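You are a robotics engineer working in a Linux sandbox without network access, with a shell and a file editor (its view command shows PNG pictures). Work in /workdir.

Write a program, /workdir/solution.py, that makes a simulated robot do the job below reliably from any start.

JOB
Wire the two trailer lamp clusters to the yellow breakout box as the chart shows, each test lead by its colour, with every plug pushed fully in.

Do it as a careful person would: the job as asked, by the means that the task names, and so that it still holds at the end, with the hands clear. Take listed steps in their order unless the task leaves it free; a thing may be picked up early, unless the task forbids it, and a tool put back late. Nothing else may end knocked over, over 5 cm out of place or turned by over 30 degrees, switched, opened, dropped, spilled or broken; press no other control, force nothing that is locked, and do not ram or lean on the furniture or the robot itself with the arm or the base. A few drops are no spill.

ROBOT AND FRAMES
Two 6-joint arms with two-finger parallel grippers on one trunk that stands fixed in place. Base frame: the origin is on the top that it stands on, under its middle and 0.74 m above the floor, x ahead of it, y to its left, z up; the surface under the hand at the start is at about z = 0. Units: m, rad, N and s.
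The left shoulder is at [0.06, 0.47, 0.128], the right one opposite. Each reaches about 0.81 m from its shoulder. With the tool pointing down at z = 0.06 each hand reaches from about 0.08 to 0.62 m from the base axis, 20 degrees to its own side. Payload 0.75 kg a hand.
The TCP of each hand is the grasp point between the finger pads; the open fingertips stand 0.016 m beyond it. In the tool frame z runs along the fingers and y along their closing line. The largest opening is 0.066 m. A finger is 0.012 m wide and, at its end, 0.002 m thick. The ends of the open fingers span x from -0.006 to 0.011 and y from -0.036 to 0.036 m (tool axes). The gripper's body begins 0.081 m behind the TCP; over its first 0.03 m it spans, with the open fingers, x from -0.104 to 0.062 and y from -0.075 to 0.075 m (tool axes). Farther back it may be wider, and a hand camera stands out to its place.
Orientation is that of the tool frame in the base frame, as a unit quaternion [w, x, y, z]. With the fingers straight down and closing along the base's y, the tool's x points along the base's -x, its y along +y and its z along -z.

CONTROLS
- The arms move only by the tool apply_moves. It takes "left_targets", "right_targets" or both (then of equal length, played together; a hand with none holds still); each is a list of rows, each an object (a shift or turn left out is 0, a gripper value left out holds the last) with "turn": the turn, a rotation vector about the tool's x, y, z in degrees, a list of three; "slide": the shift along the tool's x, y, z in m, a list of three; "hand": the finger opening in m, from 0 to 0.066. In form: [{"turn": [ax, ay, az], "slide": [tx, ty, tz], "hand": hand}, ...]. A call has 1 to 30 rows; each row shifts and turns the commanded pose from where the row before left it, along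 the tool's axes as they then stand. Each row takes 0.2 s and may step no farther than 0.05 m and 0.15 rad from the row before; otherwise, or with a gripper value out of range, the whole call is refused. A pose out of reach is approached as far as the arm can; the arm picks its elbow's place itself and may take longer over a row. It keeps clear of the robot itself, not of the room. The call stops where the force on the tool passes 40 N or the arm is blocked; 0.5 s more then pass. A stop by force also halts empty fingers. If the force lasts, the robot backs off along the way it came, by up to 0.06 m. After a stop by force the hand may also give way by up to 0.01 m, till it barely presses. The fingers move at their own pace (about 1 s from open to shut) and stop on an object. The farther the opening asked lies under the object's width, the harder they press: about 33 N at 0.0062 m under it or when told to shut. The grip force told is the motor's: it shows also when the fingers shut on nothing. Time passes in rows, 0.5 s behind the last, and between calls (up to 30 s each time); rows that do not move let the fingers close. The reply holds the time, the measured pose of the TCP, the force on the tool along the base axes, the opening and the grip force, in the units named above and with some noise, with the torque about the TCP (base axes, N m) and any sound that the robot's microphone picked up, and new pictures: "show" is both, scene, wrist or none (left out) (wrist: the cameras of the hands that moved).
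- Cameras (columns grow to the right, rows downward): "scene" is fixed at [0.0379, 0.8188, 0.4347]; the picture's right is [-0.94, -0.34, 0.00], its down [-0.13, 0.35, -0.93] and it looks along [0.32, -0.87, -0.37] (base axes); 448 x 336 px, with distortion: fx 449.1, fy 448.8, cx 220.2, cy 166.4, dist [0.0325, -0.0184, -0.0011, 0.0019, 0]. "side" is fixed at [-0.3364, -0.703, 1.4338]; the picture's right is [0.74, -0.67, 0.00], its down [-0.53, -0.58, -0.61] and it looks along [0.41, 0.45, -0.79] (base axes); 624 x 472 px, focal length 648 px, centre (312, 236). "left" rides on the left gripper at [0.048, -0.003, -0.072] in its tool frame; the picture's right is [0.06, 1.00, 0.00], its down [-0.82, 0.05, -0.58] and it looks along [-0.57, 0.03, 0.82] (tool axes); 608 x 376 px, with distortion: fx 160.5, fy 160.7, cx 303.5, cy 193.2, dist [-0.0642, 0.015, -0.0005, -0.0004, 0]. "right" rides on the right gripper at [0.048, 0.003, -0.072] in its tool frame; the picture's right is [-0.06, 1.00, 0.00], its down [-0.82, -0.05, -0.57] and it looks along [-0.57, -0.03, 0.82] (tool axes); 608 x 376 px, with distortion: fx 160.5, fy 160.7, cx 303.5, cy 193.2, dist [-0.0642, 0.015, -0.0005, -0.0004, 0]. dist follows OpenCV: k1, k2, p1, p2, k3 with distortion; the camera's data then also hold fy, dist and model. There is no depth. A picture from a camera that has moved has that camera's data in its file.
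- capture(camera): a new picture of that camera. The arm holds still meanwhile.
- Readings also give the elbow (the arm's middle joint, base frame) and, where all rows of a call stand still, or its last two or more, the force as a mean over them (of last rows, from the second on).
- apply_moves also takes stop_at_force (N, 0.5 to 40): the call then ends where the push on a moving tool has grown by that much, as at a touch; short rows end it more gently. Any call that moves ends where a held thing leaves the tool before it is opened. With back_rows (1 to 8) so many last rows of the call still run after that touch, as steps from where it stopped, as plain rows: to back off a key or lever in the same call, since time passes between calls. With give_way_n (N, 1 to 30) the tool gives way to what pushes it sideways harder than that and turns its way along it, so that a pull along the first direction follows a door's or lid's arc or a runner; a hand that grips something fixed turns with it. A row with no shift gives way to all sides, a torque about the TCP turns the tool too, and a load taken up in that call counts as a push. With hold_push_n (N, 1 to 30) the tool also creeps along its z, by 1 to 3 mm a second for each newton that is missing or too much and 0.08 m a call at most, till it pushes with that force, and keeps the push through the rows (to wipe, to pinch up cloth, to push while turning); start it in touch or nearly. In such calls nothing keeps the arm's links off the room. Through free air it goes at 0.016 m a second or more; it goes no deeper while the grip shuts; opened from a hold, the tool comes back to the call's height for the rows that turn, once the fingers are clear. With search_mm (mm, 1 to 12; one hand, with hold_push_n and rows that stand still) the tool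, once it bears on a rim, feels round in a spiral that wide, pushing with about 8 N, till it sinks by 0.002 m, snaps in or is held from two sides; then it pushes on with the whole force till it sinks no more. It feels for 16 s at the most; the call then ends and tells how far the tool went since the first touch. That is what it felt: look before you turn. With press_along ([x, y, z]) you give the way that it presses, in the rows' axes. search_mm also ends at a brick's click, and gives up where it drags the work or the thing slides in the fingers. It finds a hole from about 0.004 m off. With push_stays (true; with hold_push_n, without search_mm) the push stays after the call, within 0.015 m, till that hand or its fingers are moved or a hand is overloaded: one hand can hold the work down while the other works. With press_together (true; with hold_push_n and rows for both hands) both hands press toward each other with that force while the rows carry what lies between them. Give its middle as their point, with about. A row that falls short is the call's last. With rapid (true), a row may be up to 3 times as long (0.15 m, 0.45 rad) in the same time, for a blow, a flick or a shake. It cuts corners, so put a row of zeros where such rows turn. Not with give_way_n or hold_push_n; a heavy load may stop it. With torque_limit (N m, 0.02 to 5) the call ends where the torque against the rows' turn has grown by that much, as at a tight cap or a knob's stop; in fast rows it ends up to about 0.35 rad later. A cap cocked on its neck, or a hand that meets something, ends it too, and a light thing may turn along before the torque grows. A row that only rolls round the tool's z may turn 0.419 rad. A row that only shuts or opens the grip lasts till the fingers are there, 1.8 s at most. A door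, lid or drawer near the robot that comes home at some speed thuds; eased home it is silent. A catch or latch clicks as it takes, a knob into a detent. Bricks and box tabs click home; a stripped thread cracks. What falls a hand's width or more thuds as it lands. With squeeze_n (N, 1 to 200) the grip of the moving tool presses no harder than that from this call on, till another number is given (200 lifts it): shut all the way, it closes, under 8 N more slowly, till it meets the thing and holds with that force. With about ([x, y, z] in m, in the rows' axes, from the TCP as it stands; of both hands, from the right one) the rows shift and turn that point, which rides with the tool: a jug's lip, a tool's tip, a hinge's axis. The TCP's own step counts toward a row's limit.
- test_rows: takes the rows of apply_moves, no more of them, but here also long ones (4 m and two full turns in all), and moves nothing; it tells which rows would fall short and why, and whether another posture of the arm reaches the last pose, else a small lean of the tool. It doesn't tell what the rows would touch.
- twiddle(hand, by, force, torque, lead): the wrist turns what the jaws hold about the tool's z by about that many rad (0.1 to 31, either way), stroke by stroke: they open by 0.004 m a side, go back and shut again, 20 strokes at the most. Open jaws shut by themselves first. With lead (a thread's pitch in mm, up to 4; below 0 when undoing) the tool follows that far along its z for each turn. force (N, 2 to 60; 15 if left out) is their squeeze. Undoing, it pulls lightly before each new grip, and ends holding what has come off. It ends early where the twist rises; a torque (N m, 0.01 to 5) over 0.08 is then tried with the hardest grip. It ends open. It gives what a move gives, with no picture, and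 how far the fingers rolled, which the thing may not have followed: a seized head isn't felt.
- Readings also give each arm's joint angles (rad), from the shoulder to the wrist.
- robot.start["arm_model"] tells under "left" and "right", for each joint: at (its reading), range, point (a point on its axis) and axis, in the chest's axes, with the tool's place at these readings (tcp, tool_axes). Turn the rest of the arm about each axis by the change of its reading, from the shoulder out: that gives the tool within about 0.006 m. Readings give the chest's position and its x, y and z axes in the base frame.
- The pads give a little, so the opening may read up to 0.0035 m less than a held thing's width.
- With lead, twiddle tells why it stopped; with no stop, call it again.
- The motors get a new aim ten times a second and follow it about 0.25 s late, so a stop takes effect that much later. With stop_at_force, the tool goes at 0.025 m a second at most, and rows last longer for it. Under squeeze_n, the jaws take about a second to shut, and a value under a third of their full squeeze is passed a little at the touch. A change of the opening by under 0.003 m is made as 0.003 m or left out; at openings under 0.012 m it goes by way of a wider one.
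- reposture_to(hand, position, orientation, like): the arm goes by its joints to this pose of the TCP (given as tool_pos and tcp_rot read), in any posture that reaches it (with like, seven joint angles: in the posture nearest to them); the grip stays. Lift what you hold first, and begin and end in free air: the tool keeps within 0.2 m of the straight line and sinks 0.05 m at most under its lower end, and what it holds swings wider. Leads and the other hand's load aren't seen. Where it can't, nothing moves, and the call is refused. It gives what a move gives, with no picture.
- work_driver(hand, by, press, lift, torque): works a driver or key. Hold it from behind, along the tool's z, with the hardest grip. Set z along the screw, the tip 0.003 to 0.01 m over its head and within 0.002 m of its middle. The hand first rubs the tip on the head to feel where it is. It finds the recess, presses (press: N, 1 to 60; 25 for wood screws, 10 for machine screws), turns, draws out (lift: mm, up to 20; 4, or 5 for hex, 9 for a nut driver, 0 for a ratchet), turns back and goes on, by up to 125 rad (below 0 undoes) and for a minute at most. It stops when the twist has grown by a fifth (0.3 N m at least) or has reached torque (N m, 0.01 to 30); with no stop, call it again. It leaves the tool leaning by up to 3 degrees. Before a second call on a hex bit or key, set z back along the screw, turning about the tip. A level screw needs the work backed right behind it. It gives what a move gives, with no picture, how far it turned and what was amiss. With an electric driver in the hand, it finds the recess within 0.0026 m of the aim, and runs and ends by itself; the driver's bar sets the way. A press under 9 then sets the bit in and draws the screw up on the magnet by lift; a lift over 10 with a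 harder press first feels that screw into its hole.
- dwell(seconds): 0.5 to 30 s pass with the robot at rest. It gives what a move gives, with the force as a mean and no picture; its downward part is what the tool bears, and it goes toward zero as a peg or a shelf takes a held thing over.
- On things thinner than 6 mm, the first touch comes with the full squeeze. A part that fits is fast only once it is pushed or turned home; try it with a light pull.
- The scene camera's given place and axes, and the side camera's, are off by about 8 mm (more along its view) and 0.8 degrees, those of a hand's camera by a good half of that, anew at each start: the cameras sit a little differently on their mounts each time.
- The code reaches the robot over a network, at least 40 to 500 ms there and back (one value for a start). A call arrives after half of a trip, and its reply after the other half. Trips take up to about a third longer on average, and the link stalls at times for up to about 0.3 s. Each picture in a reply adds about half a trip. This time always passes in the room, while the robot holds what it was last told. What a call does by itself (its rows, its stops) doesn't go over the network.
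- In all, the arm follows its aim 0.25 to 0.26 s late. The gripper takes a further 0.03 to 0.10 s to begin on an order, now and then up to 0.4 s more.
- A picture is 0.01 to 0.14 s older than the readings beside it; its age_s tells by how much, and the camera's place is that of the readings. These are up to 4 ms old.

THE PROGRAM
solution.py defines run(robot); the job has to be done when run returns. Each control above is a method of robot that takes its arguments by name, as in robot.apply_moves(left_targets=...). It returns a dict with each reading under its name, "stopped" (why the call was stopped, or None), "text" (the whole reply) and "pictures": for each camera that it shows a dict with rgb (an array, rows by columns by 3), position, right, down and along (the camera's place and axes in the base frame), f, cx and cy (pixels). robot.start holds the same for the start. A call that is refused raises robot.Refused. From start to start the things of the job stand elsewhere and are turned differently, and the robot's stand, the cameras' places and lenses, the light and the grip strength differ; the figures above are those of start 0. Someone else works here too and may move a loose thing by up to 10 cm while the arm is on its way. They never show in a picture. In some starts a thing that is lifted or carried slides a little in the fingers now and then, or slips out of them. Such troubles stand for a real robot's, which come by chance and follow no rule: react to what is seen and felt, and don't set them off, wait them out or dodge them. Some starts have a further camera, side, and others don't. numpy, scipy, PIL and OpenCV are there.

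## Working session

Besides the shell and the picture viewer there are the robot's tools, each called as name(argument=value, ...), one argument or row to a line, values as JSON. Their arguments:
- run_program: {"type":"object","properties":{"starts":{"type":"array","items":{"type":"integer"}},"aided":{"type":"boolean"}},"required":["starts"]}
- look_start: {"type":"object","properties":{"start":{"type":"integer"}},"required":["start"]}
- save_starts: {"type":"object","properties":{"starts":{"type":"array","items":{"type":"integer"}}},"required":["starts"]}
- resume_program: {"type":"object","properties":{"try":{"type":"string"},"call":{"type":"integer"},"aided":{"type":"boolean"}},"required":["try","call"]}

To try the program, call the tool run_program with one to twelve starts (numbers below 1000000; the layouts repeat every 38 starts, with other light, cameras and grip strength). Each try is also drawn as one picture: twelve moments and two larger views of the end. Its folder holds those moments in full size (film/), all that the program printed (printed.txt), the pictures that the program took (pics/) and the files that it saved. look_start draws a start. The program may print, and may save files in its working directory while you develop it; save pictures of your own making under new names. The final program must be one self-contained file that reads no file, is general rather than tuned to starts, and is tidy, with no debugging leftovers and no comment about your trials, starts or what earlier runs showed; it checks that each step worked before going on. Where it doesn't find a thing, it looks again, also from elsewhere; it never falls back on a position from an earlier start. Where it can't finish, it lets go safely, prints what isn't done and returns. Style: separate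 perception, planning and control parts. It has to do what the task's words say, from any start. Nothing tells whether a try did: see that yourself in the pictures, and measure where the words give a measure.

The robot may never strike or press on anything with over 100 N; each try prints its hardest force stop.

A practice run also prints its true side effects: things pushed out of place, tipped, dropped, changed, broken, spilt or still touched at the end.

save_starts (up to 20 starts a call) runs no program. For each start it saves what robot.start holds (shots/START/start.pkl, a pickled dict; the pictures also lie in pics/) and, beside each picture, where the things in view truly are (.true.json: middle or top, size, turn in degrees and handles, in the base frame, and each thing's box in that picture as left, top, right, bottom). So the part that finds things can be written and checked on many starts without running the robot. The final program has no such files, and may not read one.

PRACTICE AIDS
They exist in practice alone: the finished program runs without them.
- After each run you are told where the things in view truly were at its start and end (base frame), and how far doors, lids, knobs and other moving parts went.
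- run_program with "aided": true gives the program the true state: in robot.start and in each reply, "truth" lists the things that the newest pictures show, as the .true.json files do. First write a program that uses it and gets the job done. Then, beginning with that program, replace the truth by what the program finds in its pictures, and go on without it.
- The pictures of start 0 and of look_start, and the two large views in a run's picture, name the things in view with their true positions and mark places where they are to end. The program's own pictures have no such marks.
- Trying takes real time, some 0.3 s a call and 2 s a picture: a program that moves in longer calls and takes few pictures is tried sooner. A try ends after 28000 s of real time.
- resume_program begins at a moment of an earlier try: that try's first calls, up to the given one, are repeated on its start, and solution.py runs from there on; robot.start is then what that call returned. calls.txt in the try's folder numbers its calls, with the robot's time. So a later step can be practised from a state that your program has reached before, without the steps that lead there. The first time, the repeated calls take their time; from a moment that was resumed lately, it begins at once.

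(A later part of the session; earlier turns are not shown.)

```bash
cd /workdir; sed -n 900,1420p solution.py
```

```text
def gripper_points(opening):
    """Points on the outside of the fingers, their rail and the bracket above it (tool frame)."""
    fingers = [(16, 0, 10, 2.5), (-3, -7, 14, 11.5), (-22, -14, 18, 20.5), (-40, -21, 22, 29.5), (-60, -28, 28, 35.5)]
    body = [(-66, -26, 26, 75), (-95, -26, 26, 75), (-81, -42, 62, 22), (-95, -104, -70, 24), (-130, -104, -70, 24)]
    sections = [(z, x0, x1, half + opening / MM / 2) for z, x0, x1, half in fingers] + body
    return np.array([(x, y, z) for z, x0, x1, half in sections
                     for x in np.linspace(x0, x1, 3) for y in np.linspace(-half, half, 5)]) * MM


@dataclass(frozen=True)
class Grip:
    """How the fingers take a plug by its sides: leaning forward, turned from its axis, and how far behind its middle."""

    tilt: float
    twist: float
    back: float

    def on(self, plug_frame):
        """The tool's pose for a plug that lies so."""
        rotation = tilted(self.tilt, self.twist)
        heel = turn([0, 0, self.twist]) @ [-5 * MM, 0, HEEL_HEIGHT - HALF_WIDTH] - [self.back, 0, min(0.05 * self.back, 3 * MM)]
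        return plug_frame @ pose(rotation, heel - rotation @ FINGER_HEEL)

    @property
    def tows(self):
        return self.back > TOW_RANGE[0]

    @property
    def opening(self):
        return NARROW_OPEN + 20 * MM * abs(np.sin(self.twist)) + 8 * MM * self.tows

    @property
    def shut(self):
        """The grip once the closing fingers have turned the plug in line with them."""
        return replace(self, twist=np.pi * round(self.twist / np.pi))


def list_grips(tilts, twists, backs):
    return [Grip(tilt * DEG, twist * DEG, back * MM) for back, twist, tilt in product(backs, twists, tilts)]


SEATING_GRIPS = list_grips((30, 38), (0, 20, -20, 40, -40), (0,))
SHIFTING_GRIPS = list_grips((30, 15, 45, 0), (0, 20, -20, 40, -40, 180, 150, -150), (0, 18))


def backed(tool, distance):
    """A tool pose drawn back along its fingers."""
    return moved(tool, -distance * tool[:3, 2])


def aloft(arm, place, height=ALOFT, tilt=90, yaws=(-15, -30, -45)):
    """The poses over a place that the arm reaches, with the fingers at a tilt and at these yaws (degrees)."""
    goals = (pose(tilted(tilt * DEG, yaw * DEG * arm.side), [*place, height]) for yaw in yaws)
    return (goal for goal in goals if arm.model.reaches(goal, 2 * LEAST_SLACK))


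def way_aloft(arm, front):
    """Poses that take a plug up from the bench, forward and pin first, so that a cord across its lead slides off behind it.

    Lifted level and backward, the plug would hook that cord."""
    x, y = arm.tool[:2, 3]
    ahead, level = min(x + 0.07, front - 0.06), (0, -20, -40)
    way = [backed(arm.tool, 0.04)]
    joints = arm.model.follow(arm.joints, way[0])
    joints = arm.joints if joints is None else joints
    for place, *stage in (((x + 2 * ahead) / 3, 0.11, 55, level), (ahead, 0.18, 80, level), (ahead, 0.27, 90, level), (x,)):
        for goal in (goal for inward in (0, 0.04, 0.08) for goal in aloft(arm, [place, y - inward * arm.side], *stage)):
            after = arm.model.follow(joints, goal)
            if after is not None:
                way, joints = way + [goal], after
                break
    return way


def over_landing(arm, spot):
    """The pose from which the plug that dangles from an arm's lead comes down on a spot, or None."""
    return next(aloft(arm, apply(spot, PIN_TIP + [10 * MM, 0, 0])[:2]), None)


def rolled(plug_frame, roll):
    """A plug's pose rolled about its pin; a positive roll leans the hand to the left."""
    return plug_frame @ pose(turn([-roll, 0, 0]))


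def clearance(points, boxes):
    """The least distance of any of the points from any of the boxes (frame, low, high)."""
    gaps = [1.0]
    for frame, low, high in boxes:
        local = apply(inverse(frame), points)
        gaps.append(np.linalg.norm(np.maximum(0, np.maximum(low - local, local - high)), axis=-1).min())
    return min(gaps)


def cord_path(first, second):
    """Roughly where a lead's cord lies between its plugs' poses, seen from above."""
    ends = [apply(frame, [-25 * MM, 0, 0])[:2] for frame in (first, second)]
    t = np.linspace(0, 1, 60)[:, None]
    for handle in np.arange(0.02, 0.3, 0.01):
        path = (ends[0] * (1 - t) ** 3 + 3 * (ends[0] - handle * first[:2, 0]) * (1 - t) ** 2 * t
                + 3 * (ends[1] - handle * second[:2, 0]) * (1 - t) * t ** 2 + ends[1] * t ** 3)
        if np.linalg.norm(np.diff(path, axis=0), axis=1).sum() > CORD_LENGTH - 0.02:
            break
    return path


def in_shadow(seat, place):
    """Whether a plug at this place on the bench would lie beneath one that is seated so."""
    x, y, _ = apply(inverse(seat), [*place, 0])
    return x > -50 * MM and abs(y) < 22 * MM


@dataclass
class Step:
    """Pick a plug up with an arm and seat it in a socket, wriggling between rolls, or lay it at a spot on its way there.

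    The mate is the pose of the lead's other plug. If the lead is to be lifted clear first, it is where that plug is to land."""

    plug: Plug
    socket: tuple
    mate: np.ndarray
    arm: object = None
    grip: Grip = None
    rolls: np.ndarray = None
    spot: np.ndarray = None
    lift_clear: bool = False
    cost: float = 0.0


class Scene:
    """What is known of the units, the seated plugs and the loose ones, and of the steps that failed."""

    def __init__(self, shoulders):
        self.units, self.shoulders = make_units(), np.array(shoulders)[:, :2]
        self.seated, self.topmost = set(), None
        self.plugs, self.benches, self.failures = [], [], []

    @property
    def front(self):
        """The x of the nearest unit's face."""
        return min(unit.frame[0, 3] for unit in self.units.values())

    def seat(self, socket):
        return self.units[socket[0]].seat(socket[1])

    def open_sockets(self, colour):
        return [socket for socket in CHART[colour] if socket not in self.seated]

    def may_be_buried(self, colour):
        """Whether a lead is still loose and may lie under others."""
        return colour != self.topmost and len(self.open_sockets(colour)) == 2

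    def obstacles(self, margin=0.0, without=None):
        """Boxes (frame, low, high) round the units and the seated plugs."""
        boxes = [(unit.frame, unit.low, unit.high) for name, unit in self.units.items() if name != without]
        boxes += [(self.seat(socket), np.array([-25, -7, -7]) * MM, np.array([13, 7, 7]) * MM) for socket in self.seated]
        return [(frame, low - margin, high + margin) for frame, low, high in boxes]

    def failed_grips(self, plug):
        """The grips of the steps that failed with this plug where it lies now."""
        return [step.grip for step in self.failures if step.plug.colour == plug.colour
                and (step.grip.tows or np.linalg.norm(step.plug.place - plug.place) < 33 * MM)]

    def trust(self, plug):
        """A plug's score, lowered where it was tried in vain, and by the arms' feet and beyond the lamps, where other things stand."""
        aside = not self.units["right"].frame[1, 3] - 0.135 < plug.place[1] < self.units["left"].frame[1, 3] + 0.2
        aside |= np.linalg.norm(self.shoulders - plug.place, axis=1).min() < 0.14
        return plug.score - 0.2 * aside - min(0.03 * len(self.failed_grips(plug)), 0.2) * (plug.score < 0.7)

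    def take_in(self, found):
        """Keeps the likeliest of the plugs found, as many of each colour as are still loose."""
        self.plugs = []
        for colour in CHART:
            likely = [plug for plug in distinct([p for p in found if p.colour == colour]) if self.trust(plug) > 0.47]
            self.plugs += sorted(likely, key=self.trust, reverse=True)[:len(self.open_sockets(colour))]

    def busy_share(self, points, colour):
        """The share of the points (rows of them) at which the nearest view shows neither bench nor this colour."""
        middle = points.reshape(-1, 3).mean(0)
        codes = np.full(points.shape[:-1], UNSEEN)
        for bench in sorted(self.benches, key=lambda b: np.linalg.norm(b.eye[:2] - middle[:2])):
            codes = np.where(codes == UNSEEN, bench.codes_at(points), codes)
            if np.all(codes != UNSEEN):
                break
        return np.mean(np.where(codes == UNSEEN, 0.1, (codes != BENCH) & (codes != CODE[colour])))

    def clutter(self, plug):
        """How much of the room that the fingers need at a plug is taken by other leads."""
        return self.busy_share(apply(plug.frame, patch(range(-18, 15), range(-14, 15), 6)), plug.colour)


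class Planner:
    def __init__(self, scene, arms):
        self.scene, self.arms = scene, arms

    def nearest_arms(self, frame):
        return sorted(self.arms, key=lambda arm: np.linalg.norm(arm.model.shoulder - frame[:3, 3]))

    def can_grip(self, arm, plug_frame, grip, slack=LEAST_SLACK):
        tool, outline = grip.on(plug_frame), gripper_points(grip.opening)
        if abs(wrap(heading(plug_frame) + grip.twist)) > 105 * DEG:
            return False
        points = np.vstack([apply(backed(tool, back), outline) for back in (0, 0.02, 0.04, HOVER)])
        if clearance(points, self.scene.obstacles()) < 3 * MM:
            return False
        return arm.model.reaches(tool, slack) and arm.model.reaches(backed(tool, HOVER), slack)

    def can_wriggle(self, arm, socket, grip, rolls):
        outline, others = gripper_points(2 * HALF_WIDTH), self.scene.obstacles(without=socket[0])
        tools = [grip.shut.on(rolled(self.scene.seat(socket), roll)) for roll in rolls]
        return all(arm.model.reaches(tool, 22 * MM) and clearance(apply(tool, outline), others) > 2 * MM for tool in tools)

    def rolls_for(self, arm, socket, grip):
        """The rolls between which an arm can wriggle a plug into a socket, or None."""
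        return next((rolls for rolls in WRIGGLES * arm.side if self.can_wriggle(arm, socket, grip, rolls)), None)

    def pitch_left(self, step, pitch):
        """How much of a plug's pitch in the fingers is left at its socket, once they lean against it as far as they can."""
        for tilt in np.clip(step.grip.tilt - pitch * np.array([1, 0.7, 0.4]), *SEATING_TILTS):
            if self.can_wriggle(step.arm, step.socket, replace(step.grip, tilt=tilt), step.rolls):
                return pitch + tilt - step.grip.tilt
        return pitch

    def untried(self, grips, plug):
        """The grips, with those that failed on this plug put last."""
        return sorted(grips, key=self.scene.failed_grips(plug).count)

    @staticmethod
    def strain(goal, mate):
        """The cost of dragging a lead's other plug along."""
        return 0.0 if mate is None else 25 * max(0.0, np.linalg.norm((goal - mate)[:2, 3]) - 0.27)

    def hindrance(self, wired, loose):
        """The cost of wiring one lead before another, whose plugs its cord would then lie over or enclose."""
        path = cord_path(*(self.scene.seat(socket) for socket in CHART[wired]))
        costs = []
        for plug in (plug for plug in self.scene.plugs if plug.colour == loose):
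            crossed = np.clip(2 - np.linalg.norm(path - plug.place, axis=1).min() / 0.018, 0, 1)
            enclosed = cv2.pointPolygonTest(path.astype(np.float32), tuple(plug.place), False) > 0
            costs.append(max(crossed, 0.5 * enclosed))
        return 3 * min(costs, default=0) + 0.5 * sum(costs)

    def head_starts(self):
        """For each lead that is not begun, the cost of taking it next rather than following the best order."""
        colours = [colour for colour in CHART if len(self.scene.open_sockets(colour)) == 2]
        hindrances = {pair: self.hindrance(*pair) for pair in permutations(colours, 2)}
        totals = {order: sum(hindrances[pair] for pair in combinations(order, 2)) for order in permutations(colours)}
        return {colour: min(total for order, total in totals.items() if order[0] == colour) - min(totals.values()) for colour in colours}

    def seating(self, task):
        """The step that seats a plug at once, if one arm reaches both it and the socket."""
        plug, seat = task.plug, self.scene.seat(task.socket)
        for grip, arm in product(self.untried(SEATING_GRIPS, plug), self.nearest_arms(seat)):
            rolls = self.rolls_for(arm, task.socket, grip) if self.can_grip(arm, plug.frame, grip) else None
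            if rolls is not None:
                buried = sum(in_shadow(seat, other.place) for other in self.scene.plugs if other is not plug)
                cost = self.strain(seat, task.mate) + 6 * buried + abs(grip.twist) + abs(rolls[0])
                return replace(task, arm=arm, grip=grip, rolls=rolls, cost=cost)
        return None

    def spots(self, step, yaw, near):
        """Places (cost, pose) to lay a plug, best first: free of other leads, not under a shoulder, and with their y close to near."""
        front, middle = self.scene.front, self.scene.units["box"].frame[1, 3]
        zone = np.vstack([patch(range(-44, 33, 2), range(-20, 21, 2), z) for z in (0, 18)])
        spots = []
        for x, y in product(front - np.arange(0.085, 0.25, 0.015), middle + np.arange(-0.32, 0.33, 0.01)):
            spot = flat(x, y, yaw, HALF_WIDTH)
            cost = 25 * self.scene.busy_share(apply(spot, zone), step.plug.colour) + 5 * abs(x - front + 0.11) + 5 * abs(y - near)
            cost += 40 * max(0.0, 0.31 - np.linalg.norm(self.scene.shoulders - [x, y], axis=1).min())
            if step.mate is not None:
                cost += 2 * self.strain(spot, step.mate) + 3 * np.clip(2 - abs(y - step.mate[1, 3]) / 0.045, 0, 1)
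            spots.append((cost, spot))
        return sorted(spots, key=lambda spot: spot[0])

    def seaters(self, socket):
        """The arms and grips with which a plug that lies straight can be seated in a socket."""
        return [(arm, grip) for arm in self.arms for grip in SEATING_GRIPS[:2] if self.rolls_for(arm, socket, grip) is not None]

    @staticmethod
    def handy(spot, seaters):
        """Whether a plug can be seated from a spot, even if its cord turns it somewhat."""
        turned = [spot @ flat(0, 0, change) for change in (-30 * DEG, 30 * DEG)]
        return any(all(arm.model.reaches(grip.on(frame)) for frame in turned) for arm, grip in seaters)

    def free_spot(self, step, near):
        """The cost and pose of the best handy spot at which a step's arm can lay its plug, or None."""
        seaters = self.seaters(step.socket)
        yaw = np.sign(heading(step.plug.frame)) * 80 * DEG if step.grip.shut.twist else 0.0
        for cost, spot in self.spots(step, yaw, near):
            elsewhere = np.linalg.norm(spot[:2, 3] - step.plug.place) > 0.03 or step.lift_clear
            if elsewhere and self.can_grip(step.arm, spot, step.grip.shut, 25 * MM) and self.handy(spot, seaters):
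                return cost, spot
        return None

    def with_landing(self, step):
        """The step, such that it first lifts the lead clear and lands the other plug on the best free spot."""
        socket = next(socket for socket in CHART[step.plug.colour] if socket != step.socket)
        tail = Step(step.plug, socket, self.scene.seat(step.socket) if step.spot is None else step.spot)
        seaters, best = self.seaters(socket), replace(step, cost=np.inf)
        for cost, spot in self.spots(tail, 0.0, self.scene.seat(socket)[1, 3]):
            if step.cost + cost >= best.cost:
                break
            if over_landing(step.arm, spot) is not None:
                cost += step.cost + 1.5 * (not self.handy(spot, seaters))
                best = min(best, replace(step, mate=spot, lift_clear=True, cost=cost), key=lambda step: step.cost)
        return best

    def shifting(self, task, grips=SHIFTING_GRIPS):
        """The step that lays a plug on a free spot on its way to its socket."""
        grips = product(self.untried(grips, task.plug), self.nearest_arms(task.plug.frame))
        grip, arm = next(((grip, arm) for grip, arm in grips if self.can_grip(arm, task.plug.frame, grip)), (None, None))
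        step = replace(task, arm=arm, grip=grip)
        found = grip and self.free_spot(step, self.scene.seat(task.socket)[1, 3])
        return found and replace(step, spot=found[1], cost=3 + found[0])

    def towing(self, task):
        """The step that shifts a plug by its cord. It is planned for a stand-in that lies in line with the cord."""
        scene, plug, options = self.scene, task.plug, []
        for bench in scene.benches:
            for stretch in bench.cord_stretches(plug):
                back = np.ceil(np.linalg.norm(stretch[:2, 3] - plug.place) / 0.01) * 0.01
                tried = sum(np.isclose(grip.back, back) for grip in scene.failed_grips(plug))
                slant = np.linalg.norm(stretch[:2, 3] - bench.eye[:2]) / bench.eye[2]
                cost = back + 0.3 * scene.clutter(replace(plug, frame=stretch)) + 0.03 * tried + 0.03 * slant
                options.append((cost, replace(plug, frame=stretch @ flat(back, 0)), back))
        steps = (self.shifting(replace(task, plug=stand_in), list_grips((30, 15), (0, 30, -30, 180), [back / MM]))
                 for _, stand_in, back in sorted(options, key=lambda option: option[0])[:40])
        return next(filter(None, steps), None)

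    def steps_for(self, colour):
        """The possible next steps with a lead. A plug is seated, else shifted, else towed; the next way is tried after two failures."""
        scene = self.scene
        plugs = [plug for plug in scene.plugs if plug.colour == colour]
        ends = [scene.seat(socket) for socket in CHART[colour] if socket in scene.seated]
        plans = [self.seating, self.shifting, self.towing]
        failures = min((len(scene.failed_grips(plug)) for plug in plugs), default=0)
        plans.insert(0, plans.pop(failures % 5 // 2))
        for plan in plans:
            steps = []
            for plug, socket in product(plugs, scene.open_sockets(colour)):
                mates = [] if scene.may_be_buried(colour) else ends + [other.frame for other in plugs if other is not plug]
                step = plan(Step(plug, socket, next(iter(mates), None)))
                if step:
                    step.cost += 20 * scene.clutter(plug) + 2 * len(scene.failed_grips(plug))
                    steps.append(step)
            if steps:
                break
        return steps

    def next_step(self):
        """The cheapest step. A lead that is begun is finished first, before other cords come to lie on it."""
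        steps, head_starts = [], self.head_starts()
        for colour in CHART:
            for step in self.steps_for(colour):
                step.cost += head_starts[colour] if self.scene.may_be_buried(colour) else -20
                steps.append(step)
        best = min(steps, key=lambda step: step.cost, default=None)
        if best and self.scene.may_be_buried(best.plug.colour):
            rivals = [step for step in steps if step.plug.colour == best.plug.colour and step.cost < best.cost + 2]
            best = min(map(self.with_landing, rivals), key=lambda step: step.cost)
        return best

    def clear_grip(self, step, bench):
        """A step's grip or, if another cord is in the fingers' way as seen from just over the plug, one on the cord behind it."""
        plug = step.plug

        def cost(grip):
            tool = grip.on(plug.frame)
            level = flat(*apply(tool, FINGER_HEEL)[:2], heading(plug.frame) + grip.twist)
            footprint = apply(level, patch(range(-3, 14), range(-12, 13), 0))
            shaft = np.vstack([footprint + z * MM * tool[:3, 2] / tool[2, 2] for z in range(3, 31, 3)])
            return bench.foreign_share(shaft, plug.colour) + 0.05 * (grip.back > step.grip.back) + 0.6 * grip.back

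        grips = [replace(step.grip, back=back * MM) for back in (18, 26, 32) if back * MM > step.grip.back]
        grips = [step.grip] + [grip for grip in grips if self.can_grip(step.arm, plug.frame, grip, 0.8 * LEAST_SLACK)]
        return min(grips, key=cost)


# ======================================================================================
# Control
# ======================================================================================

# What the microphone picks up when a plug goes home, and when one is pulled out.
SEATED_SOUND, PULLED_SOUND = "snap", "pop"


class Mishap(Exception):
    """A step did not work out."""


class Snag(Mishap):
    """A cord holds the arm back."""


class Arm:
    """An arm's latest state. Readings and commands are in the motors' terms; tool is the true pose."""

    def __init__(self, start, name):
        self.name, self.side = name, 1 if name == "left" else -1
        picture = start["pictures"][name]
        self.model, self.lens = ArmModel(start, name), Lens(picture)
        self.update(start)
        axes = Rotation.from_matrix(np.transpose([picture["right"], picture["down"], picture["along"]]))
        self.mount = inverse(self.reading) @ pose(axes.as_matrix(), picture["position"])
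        self.command, self.adrift, self.view = self.reading, True, None

    def update(self, reply):
        rotation = Rotation.from_quat(np.roll(reply[self.name + "_tcp_rot"], -1))
        self.reading = pose(rotation.as_matrix(), reply[self.name + "_tool_pos"])
        self.joints = np.array(reply[self.name + "_joint angles"])[MOVING_JOINTS]
        self.opening, self.force = reply[self.name + "_gripper_width"], reply[self.name + "_force"]

    @property
    def tool(self):
        return self.model.corrected(self.reading, self.model.sensitivity(self.joints, self.reading))

    @property
    def held_back(self):
        """Whether the tool trails its command, or is pulled at, by more than friction and weight account for."""
        lag, friction = difference(self.command, self.reading), 20 + 18 * np.exp(-max(self.model.slack(self.reading), 0) / 0.075)
        sag = max(34 * MM, 0.073 * np.linalg.norm((self.reading[:3, 3] - self.model.shoulder)[:2]))
        trails = np.linalg.norm(lag[:2]) > (19 + 25 * max(self.reading[2, 3] - 0.15, 0)) * MM or lag[2] > sag
        return trails or np.linalg.norm(lag[3:]) > 6 * DEG or np.linalg.norm(self.force) > friction

    def lead(self, point):
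        """By how much the command is ahead of the reading, at a point of the tool."""
        return apply(self.command, point) - apply(self.reading, point)

    def way_through(self, goals):
        """Commands, a row apart and all within reach, that take the tool through these true poses."""
        way = [self.command]
        for goal in goals:
            last = self.model.within_reach(self.model.reading_for(goal, self.joints))
            way += [self.model.within_reach(command) for command in between(way[-1], last)]
        return way[1:]

    def rows_through(self, commands):
        """Rows that take the command in straight lines through these poses."""
        rows = []
        for goal in commands:
            for command in between(self.command, goal):
                shift, spin = difference(command, self.command).reshape(2, 3) @ self.command[:3, :3]
                rows.append({"slide": shift.tolist(), "turn": (spin / DEG).tolist()})
                self.command = command
        return rows


class Rig:
    """Moves the arms and keeps their state."""

    def __init__(self, robot):
        self.robot = robot
        self.arms = [Arm(robot.start, name) for name in ("left", "right")]
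        self.heard = set()

    def call(self, control, moving, **arguments):
        """Makes a call and takes in its reply. If it ends early, the moving arms' commands are no longer known exactly."""
        try:
            reply = control(**arguments)
        except self.robot.Refused as refusal:
            trouble = f"a move was refused: {refusal}"
        else:
            trouble = reply["stopped"] or "out of reach" in reply["text"] and "a pose was out of reach"
            self.heard |= {sound for sound in (SEATED_SOUND, PULLED_SOUND) if sound in str(reply.get("heard"))}
            for arm in self.arms:
                arm.update(reply)
                if arm.name in reply.get("pictures", {}):
                    arm.view = View(arm, reply["pictures"][arm.name]["rgb"])
        if trouble:
            for arm in moving:
                arm.command, arm.adrift = arm.reading, True
            raise Mishap(trouble)

    def anchor(self, arm, goal):
        """Goes to a pose by the joints, which ties the command to a known pose."""
        arm.command = arm.model.within_reach(arm.model.reading_for(goal, arm.joints))
        orientation = np.roll(Rotation.from_matrix(arm.command[:3, :3]).as_quat(), 1)
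        self.call(self.robot.reposture_to, [arm], hand=arm.name, position=arm.command[:3, 3].tolist(),
                  orientation=orientation.tolist(), like=list(self.robot.start[arm.name + "_joint angles"]))
        arm.adrift = False

    def drive(self, commands, opening=None, look=False):
        """Takes each arm's command through its poses; opening is given to all of them at the start."""
        rows = {arm: arm.rows_through(way) or [{}] for arm, way in commands.items()}
        length = max(len(each) for each in rows.values())
        if look and length > 1:
            length += 1
        for each in rows.values():
            each.extend({} for _ in range(length - len(each)))
            if opening is not None:
                each[0]["hand"] = float(opening)
        for first in range(0, length, 30):
            targets = {arm.name + "_targets": each[first:first + 30] for arm, each in rows.items()}
            self.call(self.robot.apply_moves, rows, show="wrist" if look and first + 30 >= length else "none", **targets)

    def move(self, goals, **options):
        """Takes each arm's tool through true poses, to within the joints' friction."""
        self.drive({arm: arm.way_through(poses) for arm, poses in goals.items()}, **options)

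    def carry(self, arm, goals, look=False):
        """Moves like that in short stages, and ends where a cord holds the arm back."""
        way, stage = arm.way_through(goals), []
        for command in way:
            stage.append(command)
            if command is way[-1] or np.linalg.norm((command - arm.command)[:3, 3]) > 0.025:
                self.drive({arm: stage}, look=look and command is way[-1])
                stage = []
                if arm.held_back:
                    raise Snag("a cord is caught")

    def glide(self, arm, goal):
        """Moves so gently that a dangling lead hardly swings."""
        shift, spin = difference(arm.way_through([goal])[-1], arm.command).reshape(2, 3)
        shares = (1 - np.cos(np.linspace(0, np.pi, 20)[1:])) / 2
        self.drive({arm: [moved(arm.command, share * shift, share * spin) for share in shares]})

    def steer(self, arm, point, places, rotation=None, look=False):
        """Takes a point of the tool through places, making up at each for what it missed the one before by.

        The joints' friction stays the same only while they keep moving one way, so the tool must already
```

```bash
cd /workdir; sed -n 1420,1941p solution.py
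```

```text
        The joints' friction stays the same only while they keep moving one way, so the tool must already
        have come along this line. The first step also makes up for what it misses a rotation by."""
        for place in places:
            tool = arm.tool
            goal = tool[:3, :3] if rotation is None else rotation
            gap, rotation = difference(pose(goal, place - goal @ point), tool), None
            self.drive({arm: [moved(arm.command, gap[:3], gap[3:])]}, look=look and place is places[-1])

    def rest(self, seconds):
        self.call(self.robot.dwell, [], seconds=seconds)

    def set_opening(self, arm, opening):
        self.drive({arm: []}, opening=opening)


class Push:
    """Presses a point of the tool along a direction with a chosen force, by leading the soft joints that far.

    The tool must have come along that direction; pressed is how far its command has gone on since it touched."""

    def __init__(self, rig, arm, point, direction, pressed):
        self.rig, self.arm, self.point, self.direction = rig, arm, point, direction
        self.rotation, self.start, self.roll = arm.tool[:3, :3], apply(arm.tool, point), 0.0
        lead = np.linalg.solve(arm.model.forward(arm.joints)[1], difference(moved(arm.command, -pressed * direction), arm.reading))
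        self.sag = lead - arm.model.drag(arm.joints, 0.02 * direction)

    @property
    def advance(self):
        return (apply(self.arm.tool, self.point) - self.start) @ self.direction

    def joints_at(self, roll):
        """The joint angles that put the point where it has got to, at a roll, and the point's lever there."""
        rotation = turn(-roll * self.direction) @ self.rotation
        goal = pose(rotation, self.start + self.advance * self.direction - rotation @ self.point)
        joints = self.arm.model.solve(self.arm.model.reading_for(goal, self.arm.joints), self.arm.joints)
        if joints is None:
            raise Mishap("the socket is out of reach")
        return joints, rotation @ self.point

    def press(self, force, roll):
        """Presses from where the point has got to, while the tool rolls about the line of the push to a new angle."""
        model, commands, spin = self.arm.model, [], (self.roll - roll) * self.direction
        for angle in np.linspace(self.roll, roll, int(np.ceil(abs(roll - self.roll) / (0.85 * ROW_TURN))) + 1):
            joints, lever = self.joints_at(angle)
            shift = np.cross(lever, spin) if roll != self.roll else 0.02 * np.sign(force) * self.direction
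            lead = self.sag + model.drag(joints, shift, spin) + model.give(joints, force * self.direction, lever)
            commands.append(model.forward(joints + lead)[0])
        self.roll = roll
        self.rig.drive({self.arm: commands})


# ======================================================================================
# The work: looking
# ======================================================================================

CLEAR_HEIGHT = 0.095

# Views of the bench: distance before the box, lean of the fingers (degrees), distance of each hand from the middle, height.
BENCH_VIEWS = ((0.125, 30, 0.125, 0.2), (0.17, 8, 0.17, 0.2), (0.24, 0, 0.22, 0.2), (0.14, 15, 0.27, 0.19),
               (0.13, 15, 0.11, 0.16), (0.29, -5, 0.13, 0.2))

# Low views of the units that show the arms' errors as they are in a grip: distance before the box, to the left, lean, yaw.
SLANT_VIEWS = ((0.16, -0.07, 45, -80), (0.115, 0, 30, -55), (0.17, 0, 40, 0), (0.115, 0, 10, 55), (0.16, 0.07, 45, 80))


def raised(arm):
    """The tool's pose drawn back along its fingers till it clears the plugs and cords."""
    tool = arm.tool
    return backed(tool, max(0.0, CLEAR_HEIGHT - tool[2, 3]) / max(0.5, -tool[2, 2]))


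def parked(arm):
    return pose(tilted(5 * DEG), [0.24, 0.02 + 0.41 * arm.side, 0.26])


def facing(unit, left, back=0.085, roll=0.0):
    """The tool's pose for a close look at a unit's face, at a distance to the left of its middle."""
    return unit.frame @ pose(turn([-roll, 0, 0]) @ tilted(45 * DEG), [-back, left, 0.115])


class Lookout:
    """Takes the hands' cameras where they have to look, and keeps the scene up to date."""

    def __init__(self, rig, scene):
        self.rig, self.scene, self.arms = rig, scene, rig.arms

    def look_from(self, goals):
        self.rig.move({arm: [raised(arm), goal] for arm, goal in zip(self.arms, goals)}, opening=WIDE_OPEN, look=True)
        return [arm.view for arm in self.arms]

    def recover(self):
        """Ties the command of each arm that was stopped to a known pose again."""
        for arm in self.arms:
            if arm.adrift:
                self.rig.move({arm: [raised(arm)]})
                self.rig.anchor(arm, pose(tilted(15 * DEG), arm.tool[:3, 3] + [0, 0, 0.04]))

    def calibrate_cameras(self):
        """Finds where the cameras sit on the hands, from how they see the fingers."""
        for arm in self.arms:
            self.rig.anchor(arm, pose(tilted(0), [0.24, 0.24 * arm.side, 0.22]))
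        fits = {arm: [] for arm in self.arms}
        for x, y in ((0.22, 0.225), (0.2, 0.17), (0.25, 0.2)):
            shots = {arm: [] for arm in self.arms}
            for opening in (WIDE_OPEN, NARROW_OPEN):
                self.rig.move({arm: [pose(tilted(-25 * DEG), [x, 0.025 + y * arm.side, 0.12])] for arm in self.arms}, opening=opening)
                self.rig.drive({arm: [] for arm in self.arms}, look=True)
                for arm in self.arms:
                    shots[arm].append((arm.opening, arm.view.rgb))
            for arm in self.arms:
                fits[arm].append(fit_mount(arm.lens, arm.mount, shots[arm]))
            best = {arm: max(fits[arm], key=lambda fit: fit[1]) for arm in self.arms}
            if all(agreement > 0.8 for _, agreement in best.values()):
                break
        for arm in self.arms:
            arm.mount = best[arm][0]

    def first_sightings(self, x, y):
        """Looks for the units anywhere ahead. Returns the views and what they show."""
        units, sightings = self.scene.units, []
        views = self.look_from([pose(tilted(45 * DEG), [x, y + 0.13 * arm.side, 0.15]) for arm in self.arms])
        for view in views:
            for unit in (units["box"], units[view.arm.name]):
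                _, in_camera = search_face(view, unit, rolls=(-6, -3, 0, 3, 6), rise=40)
                seen = sight_marks(view, unit, in_camera, 8, least=0.6)
                if len(seen) >= 4:
                    unit.frame = flat(*(view.camera @ in_camera)[:2, 3])
                    sightings += seen
        if {s.unit.name for s in sightings} != set(units) or len({id(s.view) for s in sightings}) < 2:
            raise Mishap("a unit is not in view")
        return views, sightings

    def close_views(self):
        """Close views of all sockets."""
        left, box, right = (self.scene.units[name] for name in ("left", "box", "right"))
        return self.look_from([facing(left, 0), facing(box, -0.08)]) + self.look_from([facing(box, 0.05), facing(right, 0)])

    def slant_views(self):
        """Views of the units from as many of the slant poses as the arms can take."""
        x, y = self.scene.units["box"].frame[:2, 3]
        views = []
        for back, left, tilt, yaw in SLANT_VIEWS:
            goals = [pose(tilted(tilt * DEG, yaw * DEG), [x - back, y + left + 0.15 * arm.side, 0.1]) for arm in self.arms]
            try:
                views += self.look_from([goal if arm.model.reaches(goal) else parked(arm) for arm, goal in zip(self.arms, goals)])
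            except Mishap as mishap:
                self.recover()
        return views

    def survey_from(self, x, y):
        """Finds the units, and from them the errors of the arms' readings. Returns whether all sightings fit together."""
        for arm in self.arms:
            arm.model.errors = 0 * arm.model.errors
        views, first = self.first_sightings(x, y)
        calibrate(first)
        for more, reach in ((self.close_views, 12), (self.slant_views, 12), (list, 4)):
            views += more()
            sightings = [s for view, unit in product(views, self.scene.units.values())
                         for s in sight_marks(view, unit, inverse(view.camera) @ unit.frame, reach)]
            calibrate(sightings or first)
        misfits = np.array([np.linalg.norm(s.view.project(apply(s.unit.frame, s.point)) - s.pixel) for s in sightings])
        return np.sum(misfits < 1) > max(50, 0.85 * len(misfits))

    def survey(self):
        for x, y in ((0.29, 0.035), (0.26, 0.09), (0.26, -0.02), (0.31, 0.05), (0.24, 0.035)):
            with suppress(Mishap):
                self.recover()
                if self.survey_from(x, y):
                    return
        raise Mishap("the box and the lamp clusters were not found")

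    def follow_units(self, views):
        """Checks that the units still stand where they did, and looks for those that don't."""
        scene = self.scene
        for unit in scene.units.values():
            counts = [track_unit(view, unit, unit.frame, 10, [0.004, 0.004, 0.002, 0.03], scene.seated)[1] for view in views]
            if sum(counts) >= 2:
                continue
            middle = scene.units["box"].frame[:3, 3]
            for back in (0.2, 0.16):
                goals = [pose(tilted(45 * DEG), [middle[0] - back, middle[1] + 0.13 * arm.side, 0.16]) for arm in self.arms]
                found = (find_moved_unit(view, unit, scene.seated) for view in self.look_from(goals))
                frame = next((frame for frame in found if frame is not None), None)
                if frame is not None:
                    unit.frame = flat(*frame[:2, 3], heading(frame))
                    break

    def find_plugs(self):
        """Looks at the bench from more and more places, till all loose plugs are seen well."""
        scene = self.scene
        scene.benches, found = [], []
        for index, (back, tilt, spread, height) in enumerate(BENCH_VIEWS):
            x, y = scene.units["box"].frame[:2, 3]
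            views = self.look_from([pose(tilted(tilt * DEG), [x - back, y + spread * arm.side, height]) for arm in self.arms])
            if index == 0:
                self.follow_units(views)
            for view in views:
                bench = BenchView(view, scene.obstacles(3 * MM))
                scene.benches.append(bench)
                found += [plug for colour in CHART if scene.open_sockets(colour) for plug in bench.plugs(colour)]
            scene.take_in(found)
            if index > 0 and sum(plug.score > 0.62 for plug in scene.plugs) + len(scene.seated) == len(COLOUR_OF):
                break

    def check_sockets(self):
        """Reopens each socket whose ring is in plain view, for no plug is in it."""
        scene = self.scene
        self.follow_units(self.close_views())
        for view, unit in product(self.close_views(), scene.units.values()):
            frame, agreed = track_unit(view, unit, unit.frame, 10, [0.006, 0.006, 0.002, 0.05], scene.seated)
            marks = [s.mark for s in sight_marks(view, unit, inverse(view.camera) @ frame, 3, least=0.69)] if agreed >= 2 else []
            scene.seated -= {(unit.name, label) for kind, label in marks if kind == "ring"}


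# ======================================================================================
# The work: handling a plug
# ======================================================================================

# The openings between which the fingers stop on a plug's body alone, on its strain relief or cord, and across its edges.
BODY_WIDTHS, CORD_WIDTHS, EDGE_WIDTHS = (10 * MM, 13.3 * MM), (0.8 * MM, 7 * MM), (15.4 * MM, 17.5 * MM)

# How far ahead and above a plug may have slipped in the fingers, and how far askew it may meet its socket.
MOST_SLIP = np.array([7.5 * MM, 6 * MM, 7.5 * DEG])

# Seconds in which a dangling lead's swing dies down.
SWING_TIME = 12

# Where the pin is aimed, left of and above the socket's middle, at each try.
AIMS = np.array([(0, -0.3), (0, -1.8), (-1.8, -0.3), (1.8, -0.3), (0, 1.6)]) * MM

# The command gains so much on the reading only where the pin has met something.
TOUCH_LEAD = 2.5 * MM

# Turning the pin breaks its friction, so that it creeps in under less force than would slide a unit along the bench.
FIRST_FORCE, SAFE_FORCE, MOST_FORCE = 5, 9, 17
MOST_STROKES, MOST_SLIDE = 90, 22 * MM


class Handling:
    """Carries out one step."""

    def __init__(self, rig, planner, step):
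        self.rig, self.planner, self.scene, self.step = rig, planner, planner.scene, replace(step)
        self.arm, self.colour, self.holding = step.arm, step.plug.colour, False

    def perform(self):
        """A plug that could only be taken by its cord, or did not get to its goal, is laid down again."""
        snagged = False
        try:
            self.step.grip = self.planner.clear_grip(self.step, self.hover())
            self.pick()
            if self.step.lift_clear:
                self.lift_clear()
            if self.step.spot is not None:
                self.lay(self.step.spot, self.rig.carry)
            elif not self.step.grip.back:
                self.seat()
        except Snag:
            snagged = True
            raise
        finally:
            self.finish(snagged)

    def finish(self, snagged):
        """Leaves the hand empty and clear."""
        try:
            if self.holding and self.arm.opening > CORD_WIDTHS[0]:
                self.put_down(snagged)
        finally:
            if self.arm.opening < NARROW_OPEN - 4 * MM:
                self.rig.set_opening(self.arm, NARROW_OPEN)
            self.rig.carry(self.arm, [raised(self.arm)])

    def put_down(self, snagged):
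        """Lays the plug on a free spot near the hand or, if a cord doesn't let it get there, where it came from."""
        step = self.step
        found = None if snagged else self.planner.free_spot(step, self.arm.tool[1, 3])
        if found:
            with suppress(Mishap):
                self.lay(found[1], self.rig.carry)
        if self.holding:
            origin = step.plug.frame @ flat(-0.01, 0, step.grip.twist - step.grip.shut.twist)
            self.lay(origin, lambda arm, goals: self.rig.move({arm: goals}), run_up=0.02)

    def hover(self):
        """Goes to just over the plug and finds it anew from there. Returns what is seen of the bench."""
        arm, step = self.arm, self.step
        goals = {other: [parked(other)] for other in self.rig.arms if other is not arm}
        for _ in range(4):
            above = backed(step.grip.on(step.plug.frame), HOVER)
            self.rig.move({**goals, arm: [backed(above, 0.03), above]}, look=True)
            bench = BenchView(arm.view, self.scene.obstacles(3 * MM))
            seen = step.plug if step.grip.tows else bench.find_again(step.plug)
            if seen is None or not self.planner.can_grip(arm, seen.frame, step.grip, 0.8 * LEAST_SLACK):
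                break
            gap, step.plug, goals = difference(seen.frame, step.plug.frame), seen, {}
            if np.linalg.norm(gap[:3]) < 12 * MM and abs(gap[5]) < 12 * DEG:
                return bench
        raise Mishap(f"the {self.colour} plug was not where it could be gripped")

    def pick(self):
        """Comes down with the fingers together, so that no other cord gets between them, and opens them just over the bench."""
        arm, rig, plug, grip = self.arm, self.rig, self.step.plug, self.step.grip
        tool = moved(grip.on(plug.frame), [0, 0, 0 if grip.back else len(self.scene.failed_grips(plug)) % 2 * 2 * MM])
        heel, upward = apply(tool, FINGER_HEEL), tool[:3, 2] / tool[2, 2]
        rig.move({arm: [backed(tool, HOVER - 5 * MM)]}, opening=2 * MM)
        rig.move({arm: [backed(tool, 0.043)]})
        rig.steer(arm, FINGER_HEEL, [heel + rise * MM * upward for rise in (22, 14)])
        rig.set_opening(arm, grip.opening)
        rig.steer(arm, FINGER_HEEL, [heel + rise * MM * upward for rise in (6, 0)])
        short = apply(arm.tool, FINGER_HEEL) - heel
        rig.drive({arm: [moved(arm.command, [0, 0, max(short[2], 0) + MM])]})
        rig.set_opening(arm, 0.0)
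        if CORD_WIDTHS[0] < arm.opening < CORD_WIDTHS[1]:
            self.step.grip = replace(grip, back=grip.back or 20 * MM)
        elif not BODY_WIDTHS[0] < arm.opening < BODY_WIDTHS[1]:
            self.holding = EDGE_WIDTHS[0] < arm.opening < EDGE_WIDTHS[1]
            raise Mishap(f"the grip on the {self.colour} plug is not clean")
        self.holding = True

    def lift_clear(self):
        """Draws the lead straight up, out from under the cords that lie on it, and lands its other plug pin first.

        Carried off sideways, it would hook those cords."""
        arm, rig = self.arm, self.rig
        way, last = way_aloft(arm, self.scene.front), over_landing(arm, self.step.mate)
        rig.carry(arm, way if way[-1][2, 3] > HANGING else way + [last])
        rig.glide(arm, last)
        rig.rest(SWING_TIME)
        rig.glide(arm, moved(last, [0, 0, HANGING - ALOFT]))
        rig.glide(arm, moved(last, [PAID_OUT - HANGING, 0, PAID_OUT - ALOFT]))
        self.scene.topmost = self.colour

    def arc_to(self, goal):
        """Poses that lift the plug and take it to a goal, high enough that its cord sweeps no other lead along."""
        start = raised(self.arm)
        gap = difference(goal, start)
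        top = moved(start, gap[:3] / 2, gap[3:] / 2)
        top[2, 3] = np.clip(0.07 + 0.45 * np.linalg.norm(gap[:2]), top[2, 3], 0.17)
        return [start, top, goal]

    def lay(self, spot, move, run_up=0.08):
        """Lays the plug down going forward, so that its cord trails straight behind it; backward if it hangs by its cord."""
        arm, grip = self.arm, self.step.grip
        tool = moved(grip.shut.on(spot), [0, 0, 2 * MM])
        slope = np.array([0, 0, 0.06]) - (12 * MM - grip.back if grip.back > 20 * MM else run_up) * spot[:3, 0]
        move(arm, self.arc_to(moved(tool, slope)) + [moved(tool, 0.4 * slope)])
        self.rig.steer(arm, np.zeros(3), [tool[:3, 3] + share * slope for share in (0.15, 0)])
        self.rig.set_opening(arm, NARROW_OPEN)
        self.holding = False

    def check_hold(self, unit, left):
        """Looks at the plug against the bench before its socket. Returns the pose in the tool's frame by which to aim it."""
        arm, held = self.arm, inverse(self.step.grip.shut.on(np.eye(4)))
        for aside in (0, 0.03, -0.025):
            self.rig.carry(arm, self.arc_to(unit.frame @ pose(tilted(5 * DEG), [-0.14, left + aside * arm.side, 0.1])), look=True)
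            slip = measure_hold(arm.view, self.colour, held)
            if slip is None or arm.opening < BODY_WIDTHS[0]:
                continue
            askew = self.planner.pitch_left(self.step, slip[2])
            if np.all(np.abs([*slip[:2], askew]) < MOST_SLIP):
                return slipped(held, *slip) @ pose(turn([0, askew, 0]), PIN_TIP) @ pose(place=-PIN_TIP)
        raise Mishap(f"the {self.colour} plug is not held well")

    def sight_unit(self, unit, left):
        """The pose of the socket's unit as this arm sees it from close by."""
        arm = self.arm
        for aside, back in ((0, 0.085), (0.025, 0.1), (-0.025, 0.1)):
            self.rig.carry(arm, [facing(unit, left + aside * arm.side, back, self.step.rolls[0])], look=True)
            frame, agreed = track_unit(arm.view, unit, unit.frame, 10, [0.006, 0.006, 0.002, 0.03], self.scene.seated)
            if agreed >= (2 if aside else 3):
                unit.frame = flat(*frame[:2, 3], heading(frame))
                return frame
        raise Mishap(f"the {unit.name} unit was not where it had been")

    def aim(self, unit, frame, held, offset):
        """Lines the pin up with the socket and takes a last look past the plug. Returns the point to steer its tip to."""
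        arm, rig, tip = self.arm, self.rig, apply(held, PIN_TIP)
        socket, way = unit.sockets[self.step.socket[1]], frame[:3, 0]
        touching = rolled(frame @ pose(place=socket - PIN_TIP), self.step.rolls[0]) @ inverse(held)
        rig.carry(arm, [moved(touching, [0, 0, 8 * MM] - back * way) for back in (0.062, 0.042)])
        rig.steer(arm, tip, [apply(frame, socket) - back * MM * way for back in (31, 23)], touching[:3, :3], look=True)
        half = np.array([HALF_BODY, HALF_WIDTH, HALF_WIDTH]) + 0.5 * MM
        arm.view.hide(arm.view.clear, arm.tool @ held, -half, half)
        found, agreed = track_unit(arm.view, unit, frame, 5, [0.001, 0.003, 0.003, 0.002], self.scene.seated)
        return apply(found, socket + [0, *offset])

    def enter(self, tip, mouth, way):
        """Steers the pin's tip into the socket's mouth, or till it meets something sooner. Returns the push from there on."""
        arm, rig = self.arm, self.rig
        rig.steer(arm, tip, [mouth - back * MM * way for back in (15, 9)])
        touch = arm.lead(tip) @ way + TOUCH_LEAD
        for back in (5, 4, 3.3, 2.6):
            rig.steer(arm, tip, [mouth - back * MM * way])
            error = apply(arm.tool, tip) - mouth
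            if arm.lead(tip) @ way > touch or np.linalg.norm(np.cross(error, way)) < 0.7 * MM:
                break
        if arm.lead(tip) @ way < touch:
            rig.steer(arm, tip, [mouth + MM * way])
        return Push(rig, arm, tip, way, max(arm.lead(tip) @ way - touch, 0))

    def wriggle_in(self, push, start):
        """Rolls the plug to and fro, with just the force that keeps it creeping in, till it snaps home or gets nowhere."""
        stroke = self.step.rolls[1] - self.step.rolls[0]
        force, depths = FIRST_FORCE, []
        push.press(3, 0.0)
        push.press(force, 0.0)
        for index in range(MOST_STROKES):
            depths.append(start + push.advance)
            if SEATED_SOUND in self.rig.heard:
                return
            if index >= 2 and index % 2 == 0:
                missed = index >= 4 and depths[-1] < min(1 + index / 2, 5) * MM
                if missed or depths[-1] > PIN + MOST_SLIDE or index >= 12 and depths[-1] - depths[-13] < 0.6 * MM:
                    return
                gain = depths[-1] - depths[-3]
                force += 1 if gain < 0.8 * MM else -1 if gain > 2 * MM else 0
                force = np.clip(force, FIRST_FORCE, MOST_FORCE if depths[-1] < PIN + 3 * MM else SAFE_FORCE)
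            push.press(force, (index + 1) % 2 * stroke)

    def wriggle_out(self, push, start):
        stroke = self.step.rolls[1] - self.step.rolls[0]
        for index in range(MOST_STROKES // 2):
            if start + push.advance < 3 * MM:
                break
            push.press(-min(FIRST_FORCE + index / 2, MOST_FORCE), stroke - push.roll)

    def push_home(self, push, start):
        """Pushes the plug in from a depth till it snaps home. If it doesn't, draws it out again and returns False."""
        self.rig.heard.discard(SEATED_SOUND)
        with suppress(Mishap):
            self.wriggle_in(push, start)
        if SEATED_SOUND not in self.rig.heard:
            self.wriggle_out(push, start)
            return False
        self.holding = False
        self.scene.seated.add(self.step.socket)
        push.press(0, push.roll)
        return True

    def seat(self):
        """A pin that meets the unit sooner than it should is farther from the camera than it looked; other misses shift the aim."""
        unit = self.scene.units[self.step.socket[0]]
        left = unit.sockets[self.step.socket[1]][1]
        offsets, longer = list(AIMS), 0.0
        for _ in AIMS:
            held = along_sight(self.arm, self.check_hold(unit, left), longer)
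            frame = self.sight_unit(unit, left)
            mouth, way = self.aim(unit, frame, held, offsets[0]), frame[:3, 0]
            push = self.enter(apply(held, PIN_TIP), mouth, way)
            depth = (push.start - mouth) @ way
            if self.push_home(push, max(depth, -MM)):
                return
            if depth < -TOUCH_LEAD:
                longer = min(longer - depth, MOST_SLIP[0])
            else:
                offsets.pop(0)
            self.rig.carry(self.arm, [moved(self.arm.tool, [0, 0, 5 * MM] - 0.035 * way)])
        raise Mishap(f"the {self.colour} plug did not go into its socket")


# ======================================================================================
# The work: the whole job
# ======================================================================================

MOST_STEPS = 100


class Job:
    def __init__(self, robot):
        self.rig = Rig(robot)
        self.arms = self.rig.arms
        self.scene = Scene([arm.model.shoulder for arm in self.arms])
        self.planner, self.lookout = Planner(self.scene, self.arms), Lookout(self.rig, self.scene)

    @property
    def done(self):
        return len(self.scene.seated) == len(COLOUR_OF)

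    def next_plug(self):
        """Moves one plug. Returns False if there is none that can be moved."""
        self.lookout.find_plugs()
        step = self.planner.next_step()
        if step is None:
            return False
        try:
            Handling(self.rig, self.planner, step).perform()
        except Mishap:
            self.scene.failures.append(step)
            raise
        self.scene.failures = [failure for failure in self.scene.failures if failure.plug.colour != step.plug.colour]
        return True

    def wire(self):
        idle = 0
        for _ in range(MOST_STEPS):
            try:
                self.lookout.recover()
                if self.done or PULLED_SOUND in self.rig.heard:
                    self.lookout.check_sockets()
                    self.rig.heard.clear()
                if self.done or idle == 2:
                    return
                idle = 0 if self.next_plug() else idle + 1
            except Mishap as mishap:
                print(f"Trying anew: {mishap}.")

    def work(self):
        try:
            self.lookout.calibrate_cameras()
            self.lookout.survey()
            self.wire()
            self.rig.move({arm: [raised(arm), parked(arm)] for arm in self.arms}, opening=WIDE_OPEN)
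        except Mishap as mishap:
            print(f"Stopped: {mishap}.")
        for socket, colour in COLOUR_OF.items():
            if socket not in self.scene.seated:
                print(f"Not done: no {colour} plug is seated in {socket[1]} of the {socket[0]} unit.")


def run(robot):
    Job(robot).work()
```

```bash
cd /workdir/dev; grep -n -A2 "except Mishap as mishap" src/8_job.py | head -20; grep -n -A3 "found, agreed = track_unit(arm.view, unit, frame, 5" src/8_job.py; ls ../shots | wc -l; ls ../shots | sort -n | tr '\n' ' '; ls ../shots/0 ../shots/0/pics; ls /workdir
```

```text
101:            except Mishap as mishap:
102-                note("MISHAP", mishap)
103-                self.recover()
--
481:            except Mishap as mishap:
482-                note("MISHAP", mishap)
483-                print(f"Trying anew: {mishap}.")
--
491:        except Mishap as mishap:
492-            print(f"Stopped: {mishap}.")
493-        for socket, colour in COLOUR_OF.items():
354:        found, agreed = track_unit(arm.view, unit, frame, 5, [0.001, 0.003, 0.003, 0.002], self.scene.seated)
355-        note("near", agreed, (found - frame)[:3, 3] / MM, (apply(arm.tool, tip) - apply(frame, socket)) / MM)
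356-        return apply(found, socket + [0, *offset])
357-
38
0 1 2 3 4 5 6 7 8 9 10 11 12 13 14 15 16 17 18 19 20 21 22 23 24 25 26 27 28 29 30 31 32 33 34 35 36 37 ../shots/0:
pics
start.pkl

../shots/0/pics:
000_left.json
000_left.png
000_left.true.json
000_right.json
000_right.png
000_right.true.json
000_scene.json
000_scene.png
000_scene.true.json
000_side.json
000_side.png
000_side.true.json
dev
pics
runs
shots
solution.py
start0
view
```

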